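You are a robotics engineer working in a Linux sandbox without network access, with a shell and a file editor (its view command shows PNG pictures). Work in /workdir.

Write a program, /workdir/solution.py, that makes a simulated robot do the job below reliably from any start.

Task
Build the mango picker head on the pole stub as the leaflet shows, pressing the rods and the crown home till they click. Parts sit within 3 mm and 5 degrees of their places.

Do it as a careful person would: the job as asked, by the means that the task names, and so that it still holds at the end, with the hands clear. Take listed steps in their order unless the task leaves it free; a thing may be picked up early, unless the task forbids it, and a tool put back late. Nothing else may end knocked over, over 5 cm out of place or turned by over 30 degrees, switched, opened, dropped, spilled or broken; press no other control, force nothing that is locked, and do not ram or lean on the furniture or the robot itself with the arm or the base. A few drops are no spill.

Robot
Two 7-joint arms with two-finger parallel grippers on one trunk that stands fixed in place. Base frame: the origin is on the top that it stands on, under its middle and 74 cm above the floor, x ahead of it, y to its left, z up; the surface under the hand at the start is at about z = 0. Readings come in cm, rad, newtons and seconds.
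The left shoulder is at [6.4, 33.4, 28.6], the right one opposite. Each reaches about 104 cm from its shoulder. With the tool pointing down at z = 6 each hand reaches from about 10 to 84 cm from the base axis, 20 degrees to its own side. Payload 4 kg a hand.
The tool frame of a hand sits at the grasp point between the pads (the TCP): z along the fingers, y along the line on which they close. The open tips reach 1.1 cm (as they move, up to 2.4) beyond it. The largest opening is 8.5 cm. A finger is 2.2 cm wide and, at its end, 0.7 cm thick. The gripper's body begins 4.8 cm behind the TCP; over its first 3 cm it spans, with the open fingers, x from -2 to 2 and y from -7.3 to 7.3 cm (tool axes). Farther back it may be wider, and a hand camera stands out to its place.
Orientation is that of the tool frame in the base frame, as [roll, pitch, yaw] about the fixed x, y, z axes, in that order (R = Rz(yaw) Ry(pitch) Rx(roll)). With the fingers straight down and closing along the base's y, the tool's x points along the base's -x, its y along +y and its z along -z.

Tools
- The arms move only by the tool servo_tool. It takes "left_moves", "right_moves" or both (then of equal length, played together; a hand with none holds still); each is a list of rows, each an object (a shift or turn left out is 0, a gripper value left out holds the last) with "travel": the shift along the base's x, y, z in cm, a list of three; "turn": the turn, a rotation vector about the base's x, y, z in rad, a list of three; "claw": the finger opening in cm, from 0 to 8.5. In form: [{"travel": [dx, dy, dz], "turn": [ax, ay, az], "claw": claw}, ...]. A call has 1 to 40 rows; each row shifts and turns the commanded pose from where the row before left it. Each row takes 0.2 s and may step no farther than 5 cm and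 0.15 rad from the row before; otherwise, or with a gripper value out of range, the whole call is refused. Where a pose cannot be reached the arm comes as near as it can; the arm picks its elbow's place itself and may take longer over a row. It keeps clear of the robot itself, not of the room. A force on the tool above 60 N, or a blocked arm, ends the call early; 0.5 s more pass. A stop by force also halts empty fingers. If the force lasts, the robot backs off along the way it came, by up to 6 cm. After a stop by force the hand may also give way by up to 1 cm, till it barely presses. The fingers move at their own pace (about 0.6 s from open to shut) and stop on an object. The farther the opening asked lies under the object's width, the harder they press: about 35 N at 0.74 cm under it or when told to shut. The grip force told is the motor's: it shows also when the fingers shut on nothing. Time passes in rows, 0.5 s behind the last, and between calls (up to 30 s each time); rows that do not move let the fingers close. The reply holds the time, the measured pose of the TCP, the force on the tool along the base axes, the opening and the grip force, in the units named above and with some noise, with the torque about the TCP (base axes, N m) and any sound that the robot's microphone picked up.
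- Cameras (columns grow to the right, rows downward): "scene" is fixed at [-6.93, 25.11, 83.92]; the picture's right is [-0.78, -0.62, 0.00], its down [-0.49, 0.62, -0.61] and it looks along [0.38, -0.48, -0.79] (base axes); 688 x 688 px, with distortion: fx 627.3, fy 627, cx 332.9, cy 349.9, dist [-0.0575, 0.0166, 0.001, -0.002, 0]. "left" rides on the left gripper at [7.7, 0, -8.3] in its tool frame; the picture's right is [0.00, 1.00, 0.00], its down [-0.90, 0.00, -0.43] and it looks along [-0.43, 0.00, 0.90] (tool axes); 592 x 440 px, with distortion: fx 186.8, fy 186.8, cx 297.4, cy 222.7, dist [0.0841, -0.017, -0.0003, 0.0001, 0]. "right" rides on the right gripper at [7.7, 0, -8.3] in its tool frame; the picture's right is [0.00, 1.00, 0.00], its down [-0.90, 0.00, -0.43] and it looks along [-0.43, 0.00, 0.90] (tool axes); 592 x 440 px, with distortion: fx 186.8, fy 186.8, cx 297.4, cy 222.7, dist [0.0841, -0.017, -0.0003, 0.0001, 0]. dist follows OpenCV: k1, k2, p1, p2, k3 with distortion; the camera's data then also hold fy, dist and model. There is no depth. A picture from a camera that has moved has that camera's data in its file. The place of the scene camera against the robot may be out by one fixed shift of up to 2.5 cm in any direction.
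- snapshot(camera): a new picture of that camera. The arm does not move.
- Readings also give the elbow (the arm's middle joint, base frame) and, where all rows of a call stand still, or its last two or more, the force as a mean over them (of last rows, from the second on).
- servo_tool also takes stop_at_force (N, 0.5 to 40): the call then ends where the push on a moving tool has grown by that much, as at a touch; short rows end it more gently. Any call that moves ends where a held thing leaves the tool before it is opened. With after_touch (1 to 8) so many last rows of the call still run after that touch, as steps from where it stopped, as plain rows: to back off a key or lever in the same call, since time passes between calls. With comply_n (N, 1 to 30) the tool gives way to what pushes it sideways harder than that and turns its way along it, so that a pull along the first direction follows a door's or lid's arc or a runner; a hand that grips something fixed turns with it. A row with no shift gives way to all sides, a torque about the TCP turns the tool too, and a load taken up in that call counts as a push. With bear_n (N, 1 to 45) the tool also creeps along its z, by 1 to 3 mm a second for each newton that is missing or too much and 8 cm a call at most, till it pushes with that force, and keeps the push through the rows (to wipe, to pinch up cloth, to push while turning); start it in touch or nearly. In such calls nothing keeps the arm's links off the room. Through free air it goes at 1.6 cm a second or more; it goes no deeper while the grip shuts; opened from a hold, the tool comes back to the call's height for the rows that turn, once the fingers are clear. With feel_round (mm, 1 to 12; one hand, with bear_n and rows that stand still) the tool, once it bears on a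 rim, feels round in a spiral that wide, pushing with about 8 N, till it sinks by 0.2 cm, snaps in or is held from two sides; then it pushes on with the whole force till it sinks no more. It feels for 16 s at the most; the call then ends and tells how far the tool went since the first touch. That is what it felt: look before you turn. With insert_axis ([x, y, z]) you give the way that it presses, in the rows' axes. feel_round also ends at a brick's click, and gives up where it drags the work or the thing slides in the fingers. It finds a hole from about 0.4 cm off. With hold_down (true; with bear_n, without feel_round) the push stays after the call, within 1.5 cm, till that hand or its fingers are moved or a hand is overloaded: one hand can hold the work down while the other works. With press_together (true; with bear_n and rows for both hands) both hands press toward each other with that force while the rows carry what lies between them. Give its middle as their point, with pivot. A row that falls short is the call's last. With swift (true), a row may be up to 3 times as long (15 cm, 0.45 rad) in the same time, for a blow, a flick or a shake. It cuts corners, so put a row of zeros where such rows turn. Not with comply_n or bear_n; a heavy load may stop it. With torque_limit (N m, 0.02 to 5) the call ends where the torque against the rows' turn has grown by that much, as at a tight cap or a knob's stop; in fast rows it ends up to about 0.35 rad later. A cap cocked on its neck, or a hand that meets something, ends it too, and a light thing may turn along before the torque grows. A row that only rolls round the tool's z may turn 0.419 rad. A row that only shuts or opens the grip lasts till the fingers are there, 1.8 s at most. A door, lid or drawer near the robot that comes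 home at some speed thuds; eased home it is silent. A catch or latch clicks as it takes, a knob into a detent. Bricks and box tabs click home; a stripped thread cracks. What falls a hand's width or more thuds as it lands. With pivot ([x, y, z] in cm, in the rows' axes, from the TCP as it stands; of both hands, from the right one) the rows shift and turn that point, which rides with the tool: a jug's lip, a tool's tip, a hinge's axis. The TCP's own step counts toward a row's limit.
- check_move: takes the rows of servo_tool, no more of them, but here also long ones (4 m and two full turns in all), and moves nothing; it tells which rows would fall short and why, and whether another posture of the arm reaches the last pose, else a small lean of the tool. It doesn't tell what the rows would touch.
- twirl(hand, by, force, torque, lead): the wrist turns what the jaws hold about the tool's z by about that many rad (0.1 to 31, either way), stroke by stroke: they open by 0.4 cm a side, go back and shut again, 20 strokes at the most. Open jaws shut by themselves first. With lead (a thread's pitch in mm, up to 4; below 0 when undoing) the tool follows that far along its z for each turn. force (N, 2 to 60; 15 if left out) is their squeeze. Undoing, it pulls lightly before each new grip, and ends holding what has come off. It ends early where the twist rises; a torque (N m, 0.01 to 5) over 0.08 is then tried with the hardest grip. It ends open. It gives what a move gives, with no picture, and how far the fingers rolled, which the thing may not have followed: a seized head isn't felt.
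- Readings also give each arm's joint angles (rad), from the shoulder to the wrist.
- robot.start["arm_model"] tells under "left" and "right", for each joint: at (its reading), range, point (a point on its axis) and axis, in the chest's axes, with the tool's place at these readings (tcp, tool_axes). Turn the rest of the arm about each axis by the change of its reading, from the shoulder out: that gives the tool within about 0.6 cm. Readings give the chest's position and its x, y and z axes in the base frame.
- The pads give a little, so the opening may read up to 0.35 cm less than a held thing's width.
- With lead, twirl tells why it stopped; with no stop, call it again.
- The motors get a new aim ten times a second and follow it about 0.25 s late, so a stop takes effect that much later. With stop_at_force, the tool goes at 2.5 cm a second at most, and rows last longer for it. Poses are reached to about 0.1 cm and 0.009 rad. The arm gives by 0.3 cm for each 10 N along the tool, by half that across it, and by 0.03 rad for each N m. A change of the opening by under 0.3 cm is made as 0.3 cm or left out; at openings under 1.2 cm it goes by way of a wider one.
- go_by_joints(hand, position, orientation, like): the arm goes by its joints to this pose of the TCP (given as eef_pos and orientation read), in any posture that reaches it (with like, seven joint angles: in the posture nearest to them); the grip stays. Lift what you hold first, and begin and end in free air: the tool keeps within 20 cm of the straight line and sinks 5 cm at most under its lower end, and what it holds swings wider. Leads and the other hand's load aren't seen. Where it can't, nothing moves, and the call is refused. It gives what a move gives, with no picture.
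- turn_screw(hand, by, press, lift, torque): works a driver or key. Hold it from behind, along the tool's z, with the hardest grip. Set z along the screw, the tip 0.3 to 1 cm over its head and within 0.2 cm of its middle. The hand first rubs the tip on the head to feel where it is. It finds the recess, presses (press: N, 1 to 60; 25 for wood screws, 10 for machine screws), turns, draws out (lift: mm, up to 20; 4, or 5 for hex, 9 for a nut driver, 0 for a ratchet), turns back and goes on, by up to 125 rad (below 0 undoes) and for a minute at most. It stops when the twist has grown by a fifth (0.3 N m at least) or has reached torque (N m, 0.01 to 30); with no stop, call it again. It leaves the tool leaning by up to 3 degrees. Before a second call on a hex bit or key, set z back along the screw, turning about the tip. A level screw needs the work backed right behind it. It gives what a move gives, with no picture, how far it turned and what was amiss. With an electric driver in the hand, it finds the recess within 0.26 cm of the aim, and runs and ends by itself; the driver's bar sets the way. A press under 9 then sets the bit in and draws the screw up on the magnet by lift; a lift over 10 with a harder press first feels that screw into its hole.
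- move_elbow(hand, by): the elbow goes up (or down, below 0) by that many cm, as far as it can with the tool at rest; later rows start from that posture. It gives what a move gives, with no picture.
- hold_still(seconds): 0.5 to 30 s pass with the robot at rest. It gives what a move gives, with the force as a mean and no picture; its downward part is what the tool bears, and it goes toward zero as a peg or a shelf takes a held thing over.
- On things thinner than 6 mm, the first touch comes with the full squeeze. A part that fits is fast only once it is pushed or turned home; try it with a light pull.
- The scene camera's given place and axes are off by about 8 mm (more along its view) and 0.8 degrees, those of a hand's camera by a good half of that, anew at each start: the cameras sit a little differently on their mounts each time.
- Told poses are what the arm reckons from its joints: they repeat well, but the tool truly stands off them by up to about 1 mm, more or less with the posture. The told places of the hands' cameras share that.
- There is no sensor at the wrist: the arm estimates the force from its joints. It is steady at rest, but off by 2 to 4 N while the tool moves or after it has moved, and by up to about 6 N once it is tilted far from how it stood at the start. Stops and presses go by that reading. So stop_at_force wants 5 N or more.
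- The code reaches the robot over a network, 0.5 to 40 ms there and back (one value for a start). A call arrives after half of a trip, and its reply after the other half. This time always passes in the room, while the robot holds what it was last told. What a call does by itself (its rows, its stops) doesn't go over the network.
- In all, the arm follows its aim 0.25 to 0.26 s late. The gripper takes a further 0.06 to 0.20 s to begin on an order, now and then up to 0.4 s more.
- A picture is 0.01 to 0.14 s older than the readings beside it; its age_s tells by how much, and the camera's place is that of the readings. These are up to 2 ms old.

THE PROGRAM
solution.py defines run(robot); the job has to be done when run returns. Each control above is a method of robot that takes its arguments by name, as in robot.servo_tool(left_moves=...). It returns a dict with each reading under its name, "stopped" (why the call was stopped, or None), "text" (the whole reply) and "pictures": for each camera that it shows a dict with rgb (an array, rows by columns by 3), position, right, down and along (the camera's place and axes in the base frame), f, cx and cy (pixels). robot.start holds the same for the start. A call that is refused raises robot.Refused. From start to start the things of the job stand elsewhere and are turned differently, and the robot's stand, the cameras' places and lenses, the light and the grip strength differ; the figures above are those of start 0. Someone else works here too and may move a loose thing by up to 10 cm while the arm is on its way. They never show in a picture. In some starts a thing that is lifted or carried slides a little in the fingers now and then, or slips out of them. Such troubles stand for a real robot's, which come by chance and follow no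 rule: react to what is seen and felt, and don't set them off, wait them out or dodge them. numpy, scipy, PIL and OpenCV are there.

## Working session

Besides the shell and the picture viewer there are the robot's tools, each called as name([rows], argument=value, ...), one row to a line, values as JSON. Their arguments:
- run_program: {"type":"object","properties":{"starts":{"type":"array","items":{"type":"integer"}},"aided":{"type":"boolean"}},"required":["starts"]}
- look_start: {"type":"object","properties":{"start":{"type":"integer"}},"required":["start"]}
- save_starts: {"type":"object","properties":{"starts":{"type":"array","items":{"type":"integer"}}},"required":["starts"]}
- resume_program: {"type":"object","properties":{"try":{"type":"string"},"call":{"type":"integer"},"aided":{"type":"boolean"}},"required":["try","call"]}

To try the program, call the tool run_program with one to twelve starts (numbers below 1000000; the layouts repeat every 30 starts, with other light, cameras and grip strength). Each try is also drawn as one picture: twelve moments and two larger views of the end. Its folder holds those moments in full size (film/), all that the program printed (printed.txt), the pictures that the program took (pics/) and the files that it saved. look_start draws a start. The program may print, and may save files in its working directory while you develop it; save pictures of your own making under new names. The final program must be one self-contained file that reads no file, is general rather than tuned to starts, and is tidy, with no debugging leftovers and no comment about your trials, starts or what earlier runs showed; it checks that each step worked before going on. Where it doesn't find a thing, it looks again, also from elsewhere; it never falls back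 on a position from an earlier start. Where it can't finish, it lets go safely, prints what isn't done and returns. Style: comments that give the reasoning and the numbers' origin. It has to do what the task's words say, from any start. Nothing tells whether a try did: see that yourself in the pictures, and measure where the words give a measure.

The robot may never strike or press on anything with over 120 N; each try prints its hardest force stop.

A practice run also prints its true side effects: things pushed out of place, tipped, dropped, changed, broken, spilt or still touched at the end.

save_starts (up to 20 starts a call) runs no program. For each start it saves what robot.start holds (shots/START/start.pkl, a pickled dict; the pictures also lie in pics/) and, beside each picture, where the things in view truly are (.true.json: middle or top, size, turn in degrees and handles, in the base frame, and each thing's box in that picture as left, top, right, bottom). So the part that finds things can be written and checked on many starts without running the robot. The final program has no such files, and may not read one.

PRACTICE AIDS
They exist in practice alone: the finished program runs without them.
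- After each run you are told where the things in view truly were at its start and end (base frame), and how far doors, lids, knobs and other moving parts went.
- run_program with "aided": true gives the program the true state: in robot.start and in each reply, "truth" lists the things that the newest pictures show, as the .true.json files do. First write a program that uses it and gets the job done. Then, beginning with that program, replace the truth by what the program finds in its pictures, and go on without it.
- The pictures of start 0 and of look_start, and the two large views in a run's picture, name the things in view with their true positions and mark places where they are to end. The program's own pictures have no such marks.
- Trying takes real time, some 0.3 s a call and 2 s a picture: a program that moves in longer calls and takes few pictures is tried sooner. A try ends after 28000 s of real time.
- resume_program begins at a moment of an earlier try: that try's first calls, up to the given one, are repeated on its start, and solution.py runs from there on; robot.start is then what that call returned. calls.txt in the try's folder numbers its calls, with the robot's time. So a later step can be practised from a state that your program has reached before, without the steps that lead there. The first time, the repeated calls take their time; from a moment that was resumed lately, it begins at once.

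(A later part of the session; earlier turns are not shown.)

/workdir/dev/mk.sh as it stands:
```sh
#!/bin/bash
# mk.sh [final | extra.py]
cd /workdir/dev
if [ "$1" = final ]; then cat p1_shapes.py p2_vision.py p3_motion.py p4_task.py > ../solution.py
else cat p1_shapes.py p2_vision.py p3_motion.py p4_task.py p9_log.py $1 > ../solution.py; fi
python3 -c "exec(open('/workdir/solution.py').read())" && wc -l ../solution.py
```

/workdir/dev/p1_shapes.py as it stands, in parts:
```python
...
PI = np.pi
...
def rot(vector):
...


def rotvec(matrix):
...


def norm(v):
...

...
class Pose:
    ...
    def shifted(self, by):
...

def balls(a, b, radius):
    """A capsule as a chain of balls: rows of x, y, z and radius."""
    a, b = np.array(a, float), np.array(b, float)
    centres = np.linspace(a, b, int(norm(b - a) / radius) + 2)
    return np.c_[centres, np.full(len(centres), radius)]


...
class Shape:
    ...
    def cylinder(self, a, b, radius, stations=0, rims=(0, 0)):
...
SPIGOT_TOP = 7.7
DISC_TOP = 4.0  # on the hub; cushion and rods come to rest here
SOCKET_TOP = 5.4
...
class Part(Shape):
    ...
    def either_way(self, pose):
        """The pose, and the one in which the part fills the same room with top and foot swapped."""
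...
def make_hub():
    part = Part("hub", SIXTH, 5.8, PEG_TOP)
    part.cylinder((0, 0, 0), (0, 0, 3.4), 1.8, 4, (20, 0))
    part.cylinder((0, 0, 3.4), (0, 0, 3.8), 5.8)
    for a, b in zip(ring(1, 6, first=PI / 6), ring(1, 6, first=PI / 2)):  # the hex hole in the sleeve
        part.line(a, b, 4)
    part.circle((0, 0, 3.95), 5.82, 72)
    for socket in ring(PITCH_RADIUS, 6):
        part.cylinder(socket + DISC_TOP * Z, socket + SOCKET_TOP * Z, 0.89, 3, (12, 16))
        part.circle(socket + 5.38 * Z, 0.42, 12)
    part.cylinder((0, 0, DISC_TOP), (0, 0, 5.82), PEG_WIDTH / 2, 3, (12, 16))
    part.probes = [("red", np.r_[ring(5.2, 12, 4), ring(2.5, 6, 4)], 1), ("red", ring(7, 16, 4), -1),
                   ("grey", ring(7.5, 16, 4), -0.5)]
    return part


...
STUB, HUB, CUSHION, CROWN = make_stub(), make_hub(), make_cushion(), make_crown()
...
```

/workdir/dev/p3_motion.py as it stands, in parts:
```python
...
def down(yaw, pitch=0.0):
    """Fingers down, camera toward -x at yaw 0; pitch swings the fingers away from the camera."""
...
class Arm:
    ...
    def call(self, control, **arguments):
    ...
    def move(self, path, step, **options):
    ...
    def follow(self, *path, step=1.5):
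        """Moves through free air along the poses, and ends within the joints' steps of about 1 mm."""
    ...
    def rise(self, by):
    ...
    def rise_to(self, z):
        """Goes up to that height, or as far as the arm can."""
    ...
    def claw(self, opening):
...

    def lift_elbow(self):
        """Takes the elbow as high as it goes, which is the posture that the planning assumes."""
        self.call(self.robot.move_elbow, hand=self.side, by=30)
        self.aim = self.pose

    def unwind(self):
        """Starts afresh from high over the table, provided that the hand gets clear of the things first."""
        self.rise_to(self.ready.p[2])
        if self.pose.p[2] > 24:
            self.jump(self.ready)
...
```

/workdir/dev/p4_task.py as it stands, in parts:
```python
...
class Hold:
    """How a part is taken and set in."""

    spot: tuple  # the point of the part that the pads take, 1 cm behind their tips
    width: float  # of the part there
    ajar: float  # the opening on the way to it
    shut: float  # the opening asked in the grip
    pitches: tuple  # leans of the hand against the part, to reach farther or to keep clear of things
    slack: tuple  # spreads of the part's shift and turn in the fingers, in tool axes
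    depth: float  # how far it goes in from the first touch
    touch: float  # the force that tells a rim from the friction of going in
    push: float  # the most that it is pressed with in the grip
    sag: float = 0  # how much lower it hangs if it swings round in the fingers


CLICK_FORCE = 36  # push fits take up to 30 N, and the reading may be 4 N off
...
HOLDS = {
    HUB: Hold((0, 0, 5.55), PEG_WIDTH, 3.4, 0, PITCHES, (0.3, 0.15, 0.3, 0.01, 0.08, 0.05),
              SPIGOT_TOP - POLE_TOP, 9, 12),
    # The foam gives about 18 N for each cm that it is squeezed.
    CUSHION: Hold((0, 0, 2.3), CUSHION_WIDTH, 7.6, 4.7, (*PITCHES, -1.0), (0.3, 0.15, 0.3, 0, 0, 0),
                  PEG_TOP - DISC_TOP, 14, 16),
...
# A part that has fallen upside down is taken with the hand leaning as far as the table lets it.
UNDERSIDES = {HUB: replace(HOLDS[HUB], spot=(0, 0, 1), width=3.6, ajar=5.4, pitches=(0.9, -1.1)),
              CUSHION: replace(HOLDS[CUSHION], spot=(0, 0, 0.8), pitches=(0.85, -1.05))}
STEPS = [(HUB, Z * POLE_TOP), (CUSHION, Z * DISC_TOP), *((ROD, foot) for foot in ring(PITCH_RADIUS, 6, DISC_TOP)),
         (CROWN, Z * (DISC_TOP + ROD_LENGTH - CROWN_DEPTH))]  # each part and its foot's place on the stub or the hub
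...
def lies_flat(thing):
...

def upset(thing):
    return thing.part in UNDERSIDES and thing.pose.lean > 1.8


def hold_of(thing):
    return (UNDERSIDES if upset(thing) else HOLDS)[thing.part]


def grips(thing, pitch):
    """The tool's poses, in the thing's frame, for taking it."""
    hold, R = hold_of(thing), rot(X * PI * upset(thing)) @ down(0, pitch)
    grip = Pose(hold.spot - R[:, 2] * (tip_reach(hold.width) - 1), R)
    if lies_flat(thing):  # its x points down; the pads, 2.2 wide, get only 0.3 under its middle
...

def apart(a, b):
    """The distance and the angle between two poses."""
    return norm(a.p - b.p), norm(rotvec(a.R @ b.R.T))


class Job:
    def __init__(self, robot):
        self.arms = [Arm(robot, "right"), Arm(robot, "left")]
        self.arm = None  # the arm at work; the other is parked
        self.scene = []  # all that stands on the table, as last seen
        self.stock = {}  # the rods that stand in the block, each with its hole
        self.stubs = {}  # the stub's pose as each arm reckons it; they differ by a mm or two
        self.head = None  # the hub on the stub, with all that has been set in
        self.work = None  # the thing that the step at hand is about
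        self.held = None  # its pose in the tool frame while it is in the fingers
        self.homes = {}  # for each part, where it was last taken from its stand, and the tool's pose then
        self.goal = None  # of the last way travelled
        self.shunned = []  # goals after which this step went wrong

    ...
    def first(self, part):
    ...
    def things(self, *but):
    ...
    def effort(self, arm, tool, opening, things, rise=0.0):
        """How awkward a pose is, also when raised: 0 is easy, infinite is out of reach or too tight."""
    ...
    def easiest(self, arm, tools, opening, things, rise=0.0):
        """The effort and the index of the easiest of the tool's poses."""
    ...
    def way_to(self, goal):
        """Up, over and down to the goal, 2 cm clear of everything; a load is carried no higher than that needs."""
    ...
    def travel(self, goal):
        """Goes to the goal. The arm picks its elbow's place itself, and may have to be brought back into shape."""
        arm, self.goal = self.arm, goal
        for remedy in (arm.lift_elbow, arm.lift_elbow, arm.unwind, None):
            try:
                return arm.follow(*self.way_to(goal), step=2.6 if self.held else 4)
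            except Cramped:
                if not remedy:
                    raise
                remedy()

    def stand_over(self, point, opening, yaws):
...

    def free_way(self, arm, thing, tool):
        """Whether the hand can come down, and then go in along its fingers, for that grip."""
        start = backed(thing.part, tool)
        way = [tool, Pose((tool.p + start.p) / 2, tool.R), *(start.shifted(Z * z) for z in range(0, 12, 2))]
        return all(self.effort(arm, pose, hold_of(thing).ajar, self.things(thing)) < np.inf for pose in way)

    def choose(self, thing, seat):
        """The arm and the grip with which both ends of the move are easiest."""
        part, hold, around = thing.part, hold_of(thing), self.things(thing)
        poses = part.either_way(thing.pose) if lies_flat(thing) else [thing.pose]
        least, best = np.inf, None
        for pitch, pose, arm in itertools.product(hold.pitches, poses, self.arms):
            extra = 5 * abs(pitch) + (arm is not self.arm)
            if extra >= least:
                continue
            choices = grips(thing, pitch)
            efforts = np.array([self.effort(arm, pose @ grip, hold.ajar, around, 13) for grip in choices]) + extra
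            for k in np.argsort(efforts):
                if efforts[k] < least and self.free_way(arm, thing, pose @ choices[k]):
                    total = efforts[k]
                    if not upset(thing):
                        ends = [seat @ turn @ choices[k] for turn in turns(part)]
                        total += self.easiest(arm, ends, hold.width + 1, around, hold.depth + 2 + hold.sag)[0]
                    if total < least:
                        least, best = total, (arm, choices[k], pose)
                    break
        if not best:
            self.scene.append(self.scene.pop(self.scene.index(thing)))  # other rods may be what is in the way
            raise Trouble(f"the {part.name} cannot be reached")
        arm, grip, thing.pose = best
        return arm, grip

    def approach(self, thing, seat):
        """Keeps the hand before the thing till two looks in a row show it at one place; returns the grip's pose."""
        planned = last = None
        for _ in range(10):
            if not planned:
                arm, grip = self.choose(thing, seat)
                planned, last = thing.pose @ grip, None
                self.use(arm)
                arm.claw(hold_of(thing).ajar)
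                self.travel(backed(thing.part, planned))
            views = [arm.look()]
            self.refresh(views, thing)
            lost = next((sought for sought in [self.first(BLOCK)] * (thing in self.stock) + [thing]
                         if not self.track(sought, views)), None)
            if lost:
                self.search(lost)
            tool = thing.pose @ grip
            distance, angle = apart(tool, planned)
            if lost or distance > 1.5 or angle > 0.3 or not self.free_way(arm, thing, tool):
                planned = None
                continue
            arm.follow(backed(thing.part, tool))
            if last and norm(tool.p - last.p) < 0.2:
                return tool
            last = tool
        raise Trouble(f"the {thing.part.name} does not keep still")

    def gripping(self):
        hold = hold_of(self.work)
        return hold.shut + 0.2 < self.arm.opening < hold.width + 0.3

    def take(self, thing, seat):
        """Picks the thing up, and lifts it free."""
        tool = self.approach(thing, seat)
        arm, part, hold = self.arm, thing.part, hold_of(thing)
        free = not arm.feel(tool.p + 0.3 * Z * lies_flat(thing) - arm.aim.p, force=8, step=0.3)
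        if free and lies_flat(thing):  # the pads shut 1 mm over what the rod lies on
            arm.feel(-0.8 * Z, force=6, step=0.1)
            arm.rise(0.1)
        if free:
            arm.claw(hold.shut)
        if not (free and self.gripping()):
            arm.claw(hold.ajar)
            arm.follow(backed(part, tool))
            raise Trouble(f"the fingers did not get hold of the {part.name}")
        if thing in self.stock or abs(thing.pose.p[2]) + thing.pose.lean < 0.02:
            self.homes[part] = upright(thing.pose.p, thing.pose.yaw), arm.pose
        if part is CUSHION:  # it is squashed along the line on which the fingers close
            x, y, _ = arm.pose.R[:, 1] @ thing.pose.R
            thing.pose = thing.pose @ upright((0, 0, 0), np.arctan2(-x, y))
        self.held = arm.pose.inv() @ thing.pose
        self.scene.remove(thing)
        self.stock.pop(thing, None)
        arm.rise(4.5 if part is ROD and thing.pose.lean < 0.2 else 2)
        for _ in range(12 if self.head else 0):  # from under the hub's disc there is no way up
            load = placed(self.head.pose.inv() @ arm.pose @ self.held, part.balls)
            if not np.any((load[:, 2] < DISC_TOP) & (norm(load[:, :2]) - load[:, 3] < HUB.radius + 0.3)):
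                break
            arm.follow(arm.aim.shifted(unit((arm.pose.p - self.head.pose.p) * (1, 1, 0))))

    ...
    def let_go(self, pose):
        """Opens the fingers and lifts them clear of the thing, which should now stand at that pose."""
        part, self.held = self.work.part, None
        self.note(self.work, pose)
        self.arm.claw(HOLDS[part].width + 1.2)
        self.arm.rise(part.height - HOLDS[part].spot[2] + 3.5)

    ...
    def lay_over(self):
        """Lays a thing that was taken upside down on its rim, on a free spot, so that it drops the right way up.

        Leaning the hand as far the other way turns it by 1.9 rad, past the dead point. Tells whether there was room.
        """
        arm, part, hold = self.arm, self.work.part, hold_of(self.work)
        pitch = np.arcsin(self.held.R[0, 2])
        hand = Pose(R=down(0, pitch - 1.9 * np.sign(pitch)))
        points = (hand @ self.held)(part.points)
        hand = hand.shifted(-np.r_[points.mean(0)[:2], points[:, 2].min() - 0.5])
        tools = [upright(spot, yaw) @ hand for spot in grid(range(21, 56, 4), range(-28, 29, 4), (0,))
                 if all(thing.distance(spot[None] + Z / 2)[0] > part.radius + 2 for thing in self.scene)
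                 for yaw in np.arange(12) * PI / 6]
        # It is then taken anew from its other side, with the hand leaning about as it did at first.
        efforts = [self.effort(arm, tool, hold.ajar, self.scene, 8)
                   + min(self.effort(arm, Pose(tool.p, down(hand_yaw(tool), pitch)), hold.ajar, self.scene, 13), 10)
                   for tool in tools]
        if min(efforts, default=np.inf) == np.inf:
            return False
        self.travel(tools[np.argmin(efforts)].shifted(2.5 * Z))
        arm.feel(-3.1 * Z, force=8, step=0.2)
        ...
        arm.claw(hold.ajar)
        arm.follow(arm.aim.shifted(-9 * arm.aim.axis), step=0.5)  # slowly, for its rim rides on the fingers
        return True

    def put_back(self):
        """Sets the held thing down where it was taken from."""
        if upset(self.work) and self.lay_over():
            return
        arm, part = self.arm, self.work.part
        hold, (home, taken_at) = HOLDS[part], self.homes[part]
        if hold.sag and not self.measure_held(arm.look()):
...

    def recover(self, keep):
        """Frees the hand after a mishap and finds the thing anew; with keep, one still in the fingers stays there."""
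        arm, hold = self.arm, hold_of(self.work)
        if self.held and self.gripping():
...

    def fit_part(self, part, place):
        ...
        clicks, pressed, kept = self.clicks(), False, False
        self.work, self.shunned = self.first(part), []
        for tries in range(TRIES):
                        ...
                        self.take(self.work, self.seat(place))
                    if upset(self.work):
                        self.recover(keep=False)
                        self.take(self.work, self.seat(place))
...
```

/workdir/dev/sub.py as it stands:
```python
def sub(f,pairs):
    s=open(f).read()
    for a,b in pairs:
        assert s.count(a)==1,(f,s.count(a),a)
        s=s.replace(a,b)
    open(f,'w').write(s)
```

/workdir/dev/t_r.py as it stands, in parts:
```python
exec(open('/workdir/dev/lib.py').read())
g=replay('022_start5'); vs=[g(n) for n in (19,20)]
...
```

```bash
cd /workdir/dev; cp p3_motion.py p3_v3.py; cp p4_task.py p4_v3.py; cat > /tmp/ed1.py <<'EOF'
import sys; sys.path.insert(0,'/workdir/dev')
from sub import sub
sub('p1_shapes.py',[("part.cylinder((0, 0, 0), (0, 0, 3.4), 1.8, 4, (20, 0))","part.cylinder((0, 0, 0), (0, 0, 3.4), SLEEVE_WIDTH / 2, 4, (20, 0))"),
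("DISC_TOP = 4.0  #","SLEEVE_WIDTH = 3.5\nDISC_TOP = 4.0  #")])
sub('p3_motion.py',[('''    def lift_elbow(self):
        """Takes the elbow as high as it goes, which is the posture that the planning assumes."""
        self.call(self.robot.move_elbow, hand=self.side, by=30)
        self.aim = self.pose

    def unwind(self):
        """Starts afresh from high over the table, provided that the hand gets clear of the things first."""
        self.rise_to(self.ready.p[2])
''','''    def unwind(self, way):
        """Backs off along the way it came, to free the joints, and starts afresh from high over the table."""
        reached = np.argmin([np.dot(apart(pose, self.pose), (1, 20)) for pose in way])
        self.move(way[reached::-1][:10], 2.6)
        self.rise_to(self.ready.p[2])
''')])
sub('p1_shapes.py',[('''def balls(a, b, radius):''','''def apart(a, b):
    """The distance and the angle between two poses."""
    return norm(a.p - b.p), norm(rotvec(a.R @ b.R.T))


def balls(a, b, radius):''')])
sub('p4_task.py',[('''def apart(a, b):
    """The distance and the angle between two poses."""
    return norm(a.p - b.p), norm(rotvec(a.R @ b.R.T))


''',''),
('''    sag: float = 0  # how much lower it hangs if it swings round in the fingers
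''','''    sag: float = 0  # how much lower it hangs if it swings round in the fingers
    under: bool = False  # whether the hand comes from the part's underside
'''),
('''UNDERSIDES = {HUB: replace(HOLDS[HUB], spot=(0, 0, 1), width=3.6, ajar=5.4, pitches=(0.9, -1.1)),
              CUSHION: replace(HOLDS[CUSHION], spot=(0, 0, 0.8), pitches=(0.85, -1.05))}
''','''UNDERSIDES = {HUB: replace(HOLDS[HUB], spot=(0, 0, 1), width=SLEEVE_WIDTH, ajar=5.4, pitches=(0.9, -1.1), under=True),
              CUSHION: replace(HOLDS[CUSHION], spot=(0, 0, 0.8), pitches=(0.85, -1.05), under=True)}
'''),
('''def upset(thing):
    return thing.part in UNDERSIDES and thing.pose.lean > 1.8


def hold_of(thing):
    return (UNDERSIDES if upset(thing) else HOLDS)[thing.part]


def grips(thing, pitch):
    """The tool's poses, in the thing's frame, for taking it."""
    hold, R = hold_of(thing), rot(X * PI * upset(thing)) @ down(0, pitch)
''','''def holds(thing):
    """The ways to take a thing: as it is set in and, if it has toppled, also by its underside."""
    toppled = thing.part in UNDERSIDES and thing.pose.lean > 1.2
    return [HOLDS[thing.part], UNDERSIDES[thing.part]] if toppled else [HOLDS[thing.part]]


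def grips(thing, hold, pitch):
    """The tool's poses, in the thing's frame, for taking it."""
    R = rot(X * PI * hold.under) @ down(0, pitch)
'''),
('''        self.held = None  # its pose in the tool frame while it is in the fingers
''','''        self.hold = None  # how it is taken
        self.held = None  # its pose in the tool frame while it is in the fingers
'''),
('''        arm, self.goal = self.arm, goal
        for remedy in (arm.lift_elbow, arm.lift_elbow, arm.unwind, None):
            try:
                return arm.follow(*self.way_to(goal), step=2.6 if self.held else 4)
            except Cramped:
                if not remedy:
                    raise
                remedy()
''','''        arm, self.goal = self.arm, goal
        way, step = [arm.aim], 2.6 if self.held else 4
        try:
            way += self.way_to(goal)
            arm.follow(*way[1:], step=step)
        except Cramped:
            arm.unwind(way)
            arm.follow(*self.way_to(goal), step=step)
'''),
('''    def free_way(self, arm, thing, tool):''','''    def free_way(self, arm, thing, hold, tool):'''),
('''self.effort(arm, pose, hold_of(thing).ajar, self.things(thing))''','''self.effort(arm, pose, hold.ajar, self.things(thing))'''),
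('''        """The arm and the grip with which both ends of the move are easiest."""
        part, hold, around = thing.part, hold_of(thing), self.things(thing)
        poses = part.either_way(thing.pose) if lies_flat(thing) else [thing.pose]
        least, best = np.inf, None
        for pitch, pose, arm in itertools.product(hold.pitches, poses, self.arms):
            extra = 5 * abs(pitch) + (arm is not self.arm)
            if extra >= least:
                continue
            choices = grips(thing, pitch)
''','''        """The arm and the grip with which both ends of the move are easiest; it also settles the hold."""
        part, around = thing.part, self.things(thing)
        poses = part.either_way(thing.pose) if lies_flat(thing) else [thing.pose]
        ways = [(hold, pitch) for hold in holds(thing) for pitch in hold.pitches]
        least, best = np.inf, None
        for (hold, pitch), pose, arm in itertools.product(ways, poses, self.arms):
            extra = 5 * abs(pitch) + (arm is not self.arm) + 20 * hold.under
            if extra >= least:
                continue
            choices = grips(thing, hold, pitch)
'''),
('''self.free_way(arm, thing, pose @ choices[k])''','''self.free_way(arm, thing, hold, pose @ choices[k])'''),
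('''                    if not upset(thing):
''','''                    if not hold.under:
'''),
('''(arm, choices[k], pose)''','''(arm, hold, choices[k], pose)'''),
('''        arm, grip, thing.pose = best''','''        arm, self.hold, grip, thing.pose = best'''),
('''arm.claw(hold_of(thing).ajar)''','''arm.claw(self.hold.ajar)'''),
('''not self.free_way(arm, thing, tool)''','''not self.free_way(arm, thing, self.hold, tool)'''),
('''        hold = hold_of(self.work)
        return hold.shut + 0.2 < self.arm.opening < hold.width + 0.3''','''        return self.hold.shut + 0.2 < self.arm.opening < self.hold.width + 0.3'''),
('''self.arm, thing.part, hold_of(thing)''','''self.arm, thing.part, self.hold'''),
('''self.arm, self.work.part, hold_of(self.work)''','''self.arm, self.work.part, self.hold'''),
('''        arm.follow(arm.aim.shifted(-9 * arm.aim.axis), step=0.5)  #''','''        arm.move([arm.aim.shifted(-9 * arm.aim.axis)], 0.5)  #'''),
('''        if upset(self.work) and self.lay_over():''','''        if self.hold.under and self.lay_over():'''),
('''        arm, hold = self.arm, hold_of(self.work)''','''        arm, hold = self.arm, self.hold'''),
('''        self.work, self.shunned = self.first(part), []''','''        self.work, self.hold, self.shunned = self.first(part), HOLDS[part], []'''),
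('''                    if upset(self.work):
''','''                    if self.hold.under:
'''),
])
EOF
python3 /tmp/ed1.py; grep -n "upset\|hold_of\|lift_elbow" p1_shapes.py p2_vision.py p3_motion.py p4_task.py; sed -n '/    def fit_part/,/    def withdraw/p' p4_task.py
```

```text
    def fit_part(self, part, place):
        """One step of the leaflet; after a mishap it is taken up again from where things are then."""
        clicks, pressed, kept = self.clicks(), False, False
        self.work, self.hold, self.shunned = self.first(part), HOLDS[part], []
        for tries in range(TRIES):
            try:
                if tries:
                    kept = not kept and bool(self.held) and self.gripping()
                    self.recover(keep=kept)
                # What is fast on the hub must not be pulled at, for the hub would come off with it.
                fast = part is CUSHION or self.clicks() > clicks
                if not self.held and self.in_place(self.work, place) and (fast or not pressed):
                    top = self.work.pose(Z * part.height)
                    self.stand_over(top + Z * (tip_reach(2) + 2.5), 2, SIXTH * np.arange(6))
                else:
                    if not self.held:
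                        self.work = self.first(part)
                        self.take(self.work, self.seat(place))
                    if self.hold.under:
                        self.recover(keep=False)
                        self.take(self.work, self.seat(place))
                    self.set_in(place)
                pressed = True
                self.see_home(self.work, place, clicks)
                break
            except Trouble as trouble:
                print(f"Mishap with the {part.name}: {trouble}")
                self.shunned.append(self.goal)
        else:
            raise Trouble(f"the {part.name} could not be fitted in {TRIES} tries")
        self.scene.remove(self.work)
        if self.head:
            self.head.part.add(part, place)
        else:
            self.head = Thing(make_hub(), self.seat(place))
            self.scene.append(self.head)

    def withdraw(self):
```

```bash
cd /workdir/dev; cat > /tmp/ed2.py <<'EOF'
import sys; sys.path.insert(0,'/workdir/dev')
from sub import sub
sub('p4_task.py',[('''        self.arm.claw(HOLDS[part].width + 1.2)
        self.arm.rise(part.height - HOLDS[part].spot[2] + 3.5)''','''        self.arm.claw(self.hold.width + 1.2)
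        self.arm.rise(part.height - self.hold.spot[2] + 3.5)'''),
('''        hold, (home, taken_at) = HOLDS[part], self.homes[part]''','''        hold, (home, taken_at) = self.hold, self.homes[part]'''),
])
EOF
python3 /tmp/ed2.py; ./mk.sh x_flip.py
```

```text
1771 ../solution.py
```

run_program(starts=[0,13], aided=true)

```text
start 0: the program ran to its end; ended at 575 s after 217 calls; force stops 0; side effects: none; picture: runs/024_start0/film.png
truly, at the start (base frame, cm): picker hub middle [48.5, -9.4, 3.0], turned 73.0 degrees; fruit cushion middle [15.4, 9.8, 1.6], turned 128.0 degrees; basket rod middle [22.0, -22.6, 6.3], turned -76.0 degrees; basket rod middle [23.3, -27.4, 6.3], turned -76.0 degrees; basket rod middle [24.5, -32.3, 6.3], turned -76.0 degrees; basket rod middle [27.4, -21.2, 6.3], turned -76.0 degrees; basket rod middle [28.6, -26.0, 6.3], turned -76.0 degrees; basket rod middle [29.9, -30.9, 6.3], turned -76.0 degrees; finger crown middle [20.3, -3.8, 3.5], turned 27.0 degrees; leaflet middle [68.0, -7.1, 13.3], turned -90.0 degrees; rod block middle [26.0, -26.7, 1.7], turned -76.0 degrees
truly, at the end (base frame, cm): picker hub middle [34.0, -5.0, 8.0], turned 89.0 degrees; fruit cushion middle [34.1, -5.0, 10.6], turned 145.0 degrees; basket rod middle [22.0, -22.6, 6.3], turned -76.0 degrees; basket rod middle [23.3, -27.4, 6.3], turned -76.0 degrees; basket rod middle [24.5, -32.3, 6.3], turned -76.0 degrees; basket rod middle [27.4, -21.2, 6.3], turned -76.0 degrees; basket rod middle [28.6, -26.0, 6.3], turned -76.0 degrees; basket rod middle [29.9, -30.9, 6.3], turned -76.0 degrees; finger crown middle [20.3, -3.8, 3.5], turned 27.0 degrees; rod block middle [26.0, -26.7, 1.7], turned -76.0 degrees
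!! INJECT flip hub 3
Mishap with the hub: INJECTED flip
found hub: ([52.8, 14.2, 3.0], 180)  | err [0.07, -0.12, 0.0] dyaw -12.5 tilt 180 z [0.0, 6.0]
found hub: ([48.5, -4.9, 3.2], 38)  | err [-0.0, -0.23, -0.15] dyaw -0.0 tilt 39 z [-2.7, 9.3]
!! INJECT flip cushion 5
Mishap with the cushion: INJECTED flip
found cushion: ([45.7, 5.8, 2.7], 92)  | err [0.21, -0.34, -0.05] dyaw 0.0 tilt 90 z [-0.6, 6.3]
Mishap with the cushion: the cushion does not go into its place
Mishap with the cushion: the cushion does not go into its place
found cushion: ([15.2, 9.6, 1.6], 180)  | err [-0.04, 0.11, -0.05] dyaw 0.0 tilt 180 z [0.0, 3.1]
found cushion: ([48.9, 3.0, 2.7], 85)  | err [-0.08, 0.32, -0.25] dyaw -0.0 tilt 87 z [-1.3, 7.0]
The picker head is built; the six rods and the crown clicked.
calls 217 pics 56 cpu 98

start 13: the program ran to its end; ended at 414 s after 168 calls; force stops 0; side effects: none; picture: runs/024_start13/film.png
truly, at the start (base frame, cm): picker hub middle [9.2, 16.4, 3.0], turned 14.0 degrees; fruit cushion middle [34.5, 6.0, 1.6], turned -74.0 degrees; basket rod middle [21.7, -16.4, 6.3], turned -98.0 degrees; basket rod middle [21.0, -21.3, 6.3], turned -98.0 degrees; basket rod middle [20.3, -26.3, 6.3], turned -98.0 degrees; basket rod middle [27.1, -17.1, 6.3], turned -98.0 degrees; basket rod middle [26.4, -22.1, 6.3], turned -98.0 degrees; basket rod middle [25.8, -27.0, 6.3], turned -98.0 degrees; finger crown middle [27.0, 26.8, 3.5], turned -175.0 degrees; leaflet middle [62.2, -10.3, 13.3], turned -85.0 degrees; rod block middle [23.7, -21.7, 1.7], turned -98.0 degrees
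truly, at the end (base frame, cm): picker hub middle [29.0, -5.0, 8.0], turned 150.0 degrees; fruit cushion middle [29.1, -5.0, 10.6], turned -124.0 degrees; basket rod middle [21.7, -16.4, 6.3], turned -98.0 degrees; basket rod middle [21.0, -21.3, 6.3], turned -98.0 degrees; basket rod middle [20.3, -26.3, 6.3], turned -98.0 degrees; basket rod middle [27.1, -17.1, 6.3], turned -98.0 degrees; basket rod middle [26.4, -22.1, 6.3], turned -98.0 degrees; basket rod middle [25.8, -27.0, 6.3], turned -98.0 degrees; finger crown middle [27.0, 26.8, 3.5], turned -175.0 degrees
!! INJECT flip hub 4
Mishap with the hub: INJECTED flip
found hub: ([42.8, 17.7, 3.0], 180)  | err [-0.02, 0.03, -0.0] dyaw -22.2 tilt 180 z [0.0, 6.0]
found hub: ([39.9, -4.1, 3.1], 37)  | err [-0.1, -0.08, -0.2] dyaw 6.5 tilt 40 z [-4.1, 10.6]
!! INJECT flip cushion 5
Mishap with the cushion: INJECTED flip
found cushion: ([45.4, 17.0, 1.6], 180)  | err [-0.12, -0.06, -0.05] dyaw 0.0 tilt 180 z [0.0, 3.1]
found cushion: ([45.4, 14.7, 2.5], 87)  | err [-0.06, 0.18, -0.27] dyaw -0.0 tilt 90 z [-0.6, 6.3]
The picker head is built; the six rods and the crown clicked.
calls 168 pics 46 cpu 80
```

```bash
cd /workdir/dev; ./mk.sh
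```

```text
1746 ../solution.py
```

run_program(starts=[130,131,132,133,134,135,136,137,138,139])

```text
start 130: the program ran to its end; ended at 452 s after 256 calls; force stops 0; side effects: none; picture: runs/025_start130/film.png
truly, at the start (base frame, cm): picker hub middle [22.3, 13.7, 3.0], turned -156.0 degrees; fruit cushion middle [48.4, 17.5, 1.6], turned -141.0 degrees; basket rod middle [16.0, -13.3, 6.3], turned -63.0 degrees; basket rod middle [18.3, -17.8, 6.3], turned -63.0 degrees; basket rod middle [20.5, -22.2, 6.3], turned -63.0 degrees; basket rod middle [20.9, -10.8, 6.3], turned -63.0 degrees; basket rod middle [23.2, -15.3, 6.3], turned -63.0 degrees; basket rod middle [25.4, -19.7, 6.3], turned -63.0 degrees; finger crown middle [34.6, 32.3, 3.5], turned 168.0 degrees; leaflet middle [54.0, -11.5, 13.3], turned -78.0 degrees; rod block middle [20.7, -16.5, 1.7], turned -63.0 degrees
truly, at the end (base frame, cm): picker hub middle [29.0, -5.0, 8.0], turned -150.0 degrees; fruit cushion middle [29.0, -5.0, 10.6], turned -158.0 degrees; basket rod middle [33.1, -2.6, 14.5], turned -105.0 degrees; basket rod middle [28.9, -9.8, 14.5], turned -30.0 degrees; basket rod middle [24.8, -2.6, 14.5], turned -152.0 degrees; basket rod middle [33.1, -7.4, 14.5], turned 134.0 degrees; basket rod middle [24.8, -7.4, 14.5], turned -46.0 degrees; basket rod middle [29.0, -0.2, 14.5], turned -60.0 degrees; finger crown middle [29.0, -5.0, 22.3], turned 90.0 degrees
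The picker head is built; the six rods and the crown clicked.
calls 256 pics 50 cpu 21

start 131: the program ran to its end; ended at 459 s after 268 calls; force stops 0; side effects: none; picture: runs/025_start131/film.png
truly, at the start (base frame, cm): picker hub middle [22.1, -7.4, 3.0], turned 75.0 degrees; fruit cushion middle [50.4, 11.7, 1.6], turned 112.0 degrees; basket rod middle [21.2, -30.9, 6.3], turned -86.0 degrees; basket rod middle [21.6, -35.9, 6.3], turned -86.0 degrees; basket rod middle [22.0, -40.9, 6.3], turned -86.0 degrees; basket rod middle [26.7, -30.5, 6.3], turned -86.0 degrees; basket rod middle [27.1, -35.5, 6.3], turned -86.0 degrees; basket rod middle [27.4, -40.5, 6.3], turned -86.0 degrees; finger crown middle [35.4, 14.3, 3.5], turned 83.0 degrees; leaflet middle [65.8, -21.2, 13.3], turned -106.0 degrees; rod block middle [24.3, -35.7, 1.7], turned -86.0 degrees
truly, at the end (base frame, cm): picker hub middle [34.0, -15.0, 8.0], turned 90.0 degrees; fruit cushion middle [34.0, -15.0, 10.6], turned 141.0 degrees; basket rod middle [38.1, -12.6, 14.5], turned -60.0 degrees; basket rod middle [34.0, -19.8, 14.5], turned -30.0 degrees; basket rod middle [29.8, -12.6, 14.5], turned -16.0 degrees; basket rod middle [38.1, -17.4, 14.5], turned -89.0 degrees; basket rod middle [29.8, -17.4, 14.5], turned -104.0 degrees; basket rod middle [34.0, -10.2, 14.5], turned -90.0 degrees; finger crown middle [34.0, -15.0, 22.3], turned 90.0 degrees
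The picker head is built; the six rods and the crown clicked.
calls 268 pics 53 cpu 20

start 132: the program ran to its end; ended at 444 s after 255 calls; force stops 0; side effects: none; picture: runs/025_start132/film.png
truly, at the start (base frame, cm): picker hub middle [24.6, 2.4, 3.0], turned -24.0 degrees; fruit cushion middle [22.5, 19.3, 1.6], turned 53.0 degrees; basket rod middle [27.5, -12.1, 6.3], turned -91.0 degrees; basket rod middle [27.4, -17.1, 6.3], turned -91.0 degrees; basket rod middle [27.3, -22.1, 6.3], turned -91.0 degrees; basket rod middle [33.0, -12.2, 6.3], turned -91.0 degrees; basket rod middle [32.9, -17.2, 6.3], turned -91.0 degrees; basket rod middle [32.8, -22.2, 6.3], turned -91.0 degrees; finger crown middle [41.4, 35.0, 3.5], turned -145.0 degrees; leaflet middle [64.7, -8.3, 13.3], turned -97.0 degrees; rod block middle [30.2, -17.1, 1.7], turned -91.0 degrees
truly, at the end (base frame, cm): picker hub middle [34.0, 0.0, 8.0], turned -30.0 degrees; fruit cushion middle [34.0, 0.0, 10.6], turned 68.0 degrees; basket rod middle [38.1, 2.4, 14.5], turned -148.0 degrees; basket rod middle [34.0, -4.8, 14.5], turned -31.0 degrees; basket rod middle [29.8, 2.4, 14.5], turned -151.0 degrees; basket rod middle [38.1, -2.4, 14.5], turned -45.0 degrees; basket rod middle [29.8, -2.4, 14.5], turned -60.0 degrees; basket rod middle [34.0, 4.8, 14.5], turned -90.0 degrees; finger crown middle [34.0, 0.0, 22.3], turned -150.0 degrees
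The picker head is built; the six rods and the crown clicked.
calls 255 pics 50 cpu 19

start 133: the program ran to its end; ended at 461 s after 266 calls; force stops 0; side effects: none; picture: runs/025_start133/film.png
truly, at the start (base frame, cm): picker hub middle [9.2, 16.4, 3.0], turned 14.0 degrees; fruit cushion middle [34.5, 6.0, 1.6], turned -74.0 degrees; basket rod middle [21.7, -16.4, 6.3], turned -98.0 degrees; basket rod middle [21.0, -21.3, 6.3], turned -98.0 degrees; basket rod middle [20.3, -26.3, 6.3], turned -98.0 degrees; basket rod middle [27.1, -17.1, 6.3], turned -98.0 degrees; basket rod middle [26.4, -22.1, 6.3], turned -98.0 degrees; basket rod middle [25.8, -27.0, 6.3], turned -98.0 degrees; finger crown middle [27.0, 26.8, 3.5], turned -175.0 degrees; leaflet middle [62.2, -10.3, 13.3], turned -85.0 degrees; rod block middle [23.7, -21.7, 1.7], turned -98.0 degrees
truly, at the end (base frame, cm): picker hub middle [29.0, -5.0, 8.0], turned 30.0 degrees; fruit cushion middle [28.9, -5.0, 10.6], turned -58.0 degrees; basket rod middle [33.1, -2.6, 14.5], turned -149.0 degrees; basket rod middle [28.9, -9.8, 14.5], turned -46.0 degrees; basket rod middle [24.8, -2.6, 14.5], turned 176.0 degrees; basket rod middle [33.1, -7.4, 14.5], turned -45.0 degrees; basket rod middle [24.8, -7.4, 14.5], turned -136.0 degrees; basket rod middle [29.0, -0.2, 14.5], turned -118.0 degrees; finger crown middle [29.0, -5.0, 22.3], turned -150.0 degrees; rod block middle [23.7, -21.7, 1.7], turned -98.0 degrees; leaflet middle [62.2, -10.3, 13.3], turned -85.0 degrees
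The picker head is built; the six rods and the crown clicked.
calls 266 pics 50 cpu 20

start 134: the program ran to its end; ended at 459 s after 256 calls; force stops 0; side effects: none; picture: runs/025_start134/film.png
truly, at the start (base frame, cm): picker hub middle [38.8, -0.5, 3.0], turned 21.0 degrees; fruit cushion middle [51.6, -19.2, 1.6], turned 75.0 degrees; basket rod middle [29.1, -25.8, 6.3], turned -91.0 degrees; basket rod middle [29.0, -30.8, 6.3], turned -91.0 degrees; basket rod middle [28.9, -35.8, 6.3], turned -91.0 degrees; basket rod middle [34.6, -25.9, 6.3], turned -91.0 degrees; basket rod middle [34.5, -30.9, 6.3], turned -91.0 degrees; basket rod middle [34.4, -35.9, 6.3], turned -91.0 degrees; finger crown middle [36.7, 26.5, 3.5], turned -1.0 degrees; rod block middle [31.8, -30.9, 1.7], turned -91.0 degrees; leaflet middle [68.5, -12.1, 13.3], turned -86.0 degrees
truly, at the end (base frame, cm): picker hub middle [34.0, -15.0, 8.0], turned 30.0 degrees; fruit cushion middle [33.9, -15.0, 10.6], turned 73.0 degrees; basket rod middle [38.1, -12.6, 14.5], turned -151.0 degrees; basket rod middle [33.9, -19.8, 14.5], turned -75.0 degrees; basket rod middle [29.8, -12.6, 14.5], turned -14.0 degrees; basket rod middle [38.1, -17.4, 14.5], turned -77.0 degrees; basket rod middle [29.8, -17.4, 14.5], turned -120.0 degrees; basket rod middle [34.0, -10.2, 14.5], turned -90.0 degrees; finger crown middle [34.0, -15.0, 22.3], turned 30.0 degrees
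The picker head is built; the six rods and the crown clicked.
calls 256 pics 50 cpu 21

start 135: the program ran to its end; ended at 417 s after 247 calls; force stops 0; side effects: none; picture: runs/025_start135/film.png
truly, at the start (base frame, cm): picker hub middle [13.7, 4.8, 3.0], turned 88.0 degrees; fruit cushion middle [42.3, 8.8, 1.6], turned -174.0 degrees; basket rod middle [39.7, -17.9, 6.3], turned -95.0 degrees; basket rod middle [39.3, -22.9, 6.3], turned -95.0 degrees; basket rod middle [38.9, -27.8, 6.3], turned -95.0 degrees; basket rod middle [45.2, -18.3, 6.3], turned -95.0 degrees; basket rod middle [44.7, -23.3, 6.3], turned -95.0 degrees; basket rod middle [44.3, -28.3, 6.3], turned -95.0 degrees; finger crown middle [18.7, 26.3, 3.5], turned 98.0 degrees; rod block middle [42.0, -23.1, 1.7], turned -95.0 degrees; leaflet middle [62.6, 3.7, 13.3], turned -84.0 degrees
truly, at the end (base frame, cm): picker hub middle [29.0, -5.0, 8.0], turned 150.0 degrees; fruit cushion middle [29.0, -5.0, 10.6], turned -159.0 degrees; basket rod middle [33.1, -2.6, 14.5], turned -179.0 degrees; basket rod middle [29.0, -9.8, 14.5], turned -32.0 degrees; basket rod middle [24.8, -2.6, 14.5], turned 32.0 degrees; basket rod middle [33.1, -7.4, 14.5], turned -75.0 degrees; basket rod middle [24.8, -7.4, 14.5], turned 44.0 degrees; basket rod middle [29.0, -0.2, 14.5], turned -89.0 degrees; finger crown middle [29.0, -5.0, 22.3], turned 90.0 degrees; rod block middle [42.0, -23.1, 1.7], turned -95.0 degrees
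The picker head is built; the six rods and the crown clicked.
calls 247 pics 49 cpu 18

start 136: the program ran to its end; ended at 438 s after 269 calls; force stops 0; side effects: none; picture: runs/025_start136/film.png
truly, at the start (base frame, cm): picker hub middle [21.1, 1.0, 3.0], turned -141.0 degrees; fruit cushion middle [43.8, -4.7, 1.6], turned 21.0 degrees; basket rod middle [29.6, -20.6, 6.3], turned -68.0 degrees; basket rod middle [31.5, -25.2, 6.3], turned -68.0 degrees; basket rod middle [33.4, -29.8, 6.3], turned -68.0 degrees; basket rod middle [34.7, -18.5, 6.3], turned -68.0 degrees; basket rod middle [36.6, -23.1, 6.3], turned -68.0 degrees; basket rod middle [38.5, -27.8, 6.3], turned -68.0 degrees; finger crown middle [23.1, 27.0, 3.5], turned 155.0 degrees; leaflet middle [63.5, -0.3, 13.3], turned -104.0 degrees; rod block middle [34.0, -24.2, 1.7], turned -68.0 degrees
truly, at the end (base frame, cm): picker hub middle [34.0, 0.0, 8.0], turned -150.0 degrees; fruit cushion middle [34.0, 0.0, 10.6], turned 8.0 degrees; basket rod middle [38.1, 2.4, 14.5], turned 15.0 degrees; basket rod middle [34.0, -4.8, 14.5], turned -15.0 degrees; basket rod middle [29.8, 2.4, 14.5], turned 30.0 degrees; basket rod middle [38.1, -2.4, 14.5], turned -75.0 degrees; basket rod middle [29.8, -2.4, 14.5], turned 45.0 degrees; basket rod middle [33.9, 4.8, 14.5], turned -74.0 degrees; finger crown middle [34.0, 0.0, 22.3], turned 150.0 degrees; rod block middle [34.0, -24.2, 1.7], turned -68.0 degrees; leaflet middle [63.5, -0.3, 13.3], turned -104.0 degrees
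The picker head is built; the six rods and the crown clicked.
calls 269 pics 54 cpu 20

start 137: the program ran to its end; ended at 416 s after 270 calls; force stops 0; side effects: none; picture: runs/025_start137/film.png
truly, at the start (base frame, cm): picker hub middle [26.3, 12.7, 3.0], turned -136.0 degrees; fruit cushion middle [35.6, 28.1, 1.6], turned 146.0 degrees; basket rod middle [23.4, -7.5, 6.3], turned -113.0 degrees; basket rod middle [21.5, -12.1, 6.3], turned -113.0 degrees; basket rod middle [19.5, -16.7, 6.3], turned -113.0 degrees; basket rod middle [28.5, -9.6, 6.3], turned -113.0 degrees; basket rod middle [26.5, -14.2, 6.3], turned -113.0 degrees; basket rod middle [24.6, -18.8, 6.3], turned -113.0 degrees; finger crown middle [46.3, -4.9, 3.5], turned 15.0 degrees; leaflet middle [68.9, -0.5, 13.3], turned -84.0 degrees; rod block middle [24.0, -13.2, 1.7], turned -113.0 degrees
truly, at the end (base frame, cm): picker hub middle [34.0, 0.0, 8.0], turned -91.0 degrees; fruit cushion middle [34.0, 0.0, 10.6], turned 164.0 degrees; basket rod middle [38.1, 2.3, 14.5], turned -149.0 degrees; basket rod middle [33.9, -4.8, 14.5], turned -31.0 degrees; basket rod middle [29.8, 2.4, 14.5], turned -151.0 degrees; basket rod middle [38.1, -2.5, 14.5], turned -61.0 degrees; basket rod middle [29.8, -2.4, 14.5], turned -137.0 degrees; basket rod middle [34.0, 4.8, 14.5], turned -121.0 degrees; finger crown middle [34.0, 0.0, 22.3], turned 30.0 degrees
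The picker head is built; the six rods and the crown clicked.
calls 270 pics 51 cpu 20

start 138: the program ran to its end; ended at 427 s after 246 calls; force stops 0; side effects: none; picture: runs/025_start138/film.png
truly, at the start (base frame, cm): picker hub middle [19.0, -0.5, 3.0], turned 118.0 degrees; fruit cushion middle [49.4, -16.5, 1.6], turned -106.0 degrees; basket rod middle [31.3, -31.6, 6.3], turned -109.0 degrees; basket rod middle [29.7, -36.4, 6.3], turned -109.0 degrees; basket rod middle [28.0, -41.1, 6.3], turned -109.0 degrees; basket rod middle [36.5, -33.5, 6.3], turned -109.0 degrees; basket rod middle [34.8, -38.2, 6.3], turned -109.0 degrees; basket rod middle [33.2, -42.9, 6.3], turned -109.0 degrees; finger crown middle [42.8, 11.6, 3.5], turned 170.0 degrees; leaflet middle [66.7, -6.1, 13.3], turned -85.0 degrees; rod block middle [32.3, -37.3, 1.7], turned -109.0 degrees
truly, at the end (base frame, cm): picker hub middle [34.0, -15.0, 8.0], turned 91.0 degrees; fruit cushion middle [34.1, -15.0, 10.6], turned -120.0 degrees; basket rod middle [38.1, -12.5, 14.5], turned 167.0 degrees; basket rod middle [34.1, -19.8, 14.5], turned -105.0 degrees; basket rod middle [29.8, -12.7, 14.5], turned -11.0 degrees; basket rod middle [38.2, -17.3, 14.5], turned -44.0 degrees; basket rod middle [29.9, -17.5, 14.5], turned -46.0 degrees; basket rod middle [33.9, -10.2, 14.5], turned -102.0 degrees; finger crown middle [34.0, -15.0, 22.3], turned 151.0 degrees; rod block middle [32.3, -37.3, 1.7], turned -109.0 degrees; leaflet middle [66.7, -6.1, 13.3], turned -85.0 degrees
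The picker head is built; the six rods and the crown clicked.
calls 246 pics 52 cpu 19

start 139: the program ran to its end; ended at 582 s after 305 calls; force stops 0; side effects: none; picture: runs/025_start139/film.png
truly, at the start (base frame, cm): picker hub middle [18.5, 19.5, 3.0], turned 113.0 degrees; fruit cushion middle [47.5, 2.7, 1.6], turned -157.0 degrees; basket rod middle [23.6, -7.5, 6.3], turned -94.0 degrees; basket rod middle [23.3, -12.5, 6.3], turned -94.0 degrees; basket rod middle [23.0, -17.5, 6.3], turned -94.0 degrees; basket rod middle [29.1, -7.8, 6.3], turned -94.0 degrees; basket rod middle [28.8, -12.8, 6.3], turned -94.0 degrees; basket rod middle [28.4, -17.8, 6.3], turned -94.0 degrees; finger crown middle [33.5, 36.8, 3.5], turned 61.0 degrees; rod block middle [26.0, -12.6, 1.7], turned -94.0 degrees; leaflet middle [64.8, -2.8, 13.3], turned -95.0 degrees
truly, at the end (base frame, cm): picker hub middle [29.0, 5.0, 8.0], turned 149.0 degrees; fruit cushion middle [29.0, 5.0, 10.6], turned -173.0 degrees; basket rod middle [33.2, 7.3, 14.5], turned -149.0 degrees; basket rod middle [28.9, 0.2, 14.5], turned -32.0 degrees; basket rod middle [24.9, 7.4, 14.5], turned -151.0 degrees; basket rod middle [33.1, 2.5, 14.5], turned -45.0 degrees; basket rod middle [24.8, 2.6, 14.5], turned -47.0 degrees; basket rod middle [29.1, 9.8, 14.5], turned -91.0 degrees; finger crown middle [29.0, 5.0, 22.3], turned 89.0 degrees
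Mishap with the hub: stopped in row 1 (right hand): the held thing left the tool; the commanded pose is now the measured one
found hub: ([18.2, 19.4, 3.0], 0) 
Mishap with the crown: the crown is not in the fingers as it was taken
Mishap with the crown: the crown is not in the fingers as it was taken
found crown: ([27.7, 43.7, 3.4], 0) 
The picker head is built; the six rods and the crown clicked.
calls 305 pics 66 cpu 49
```

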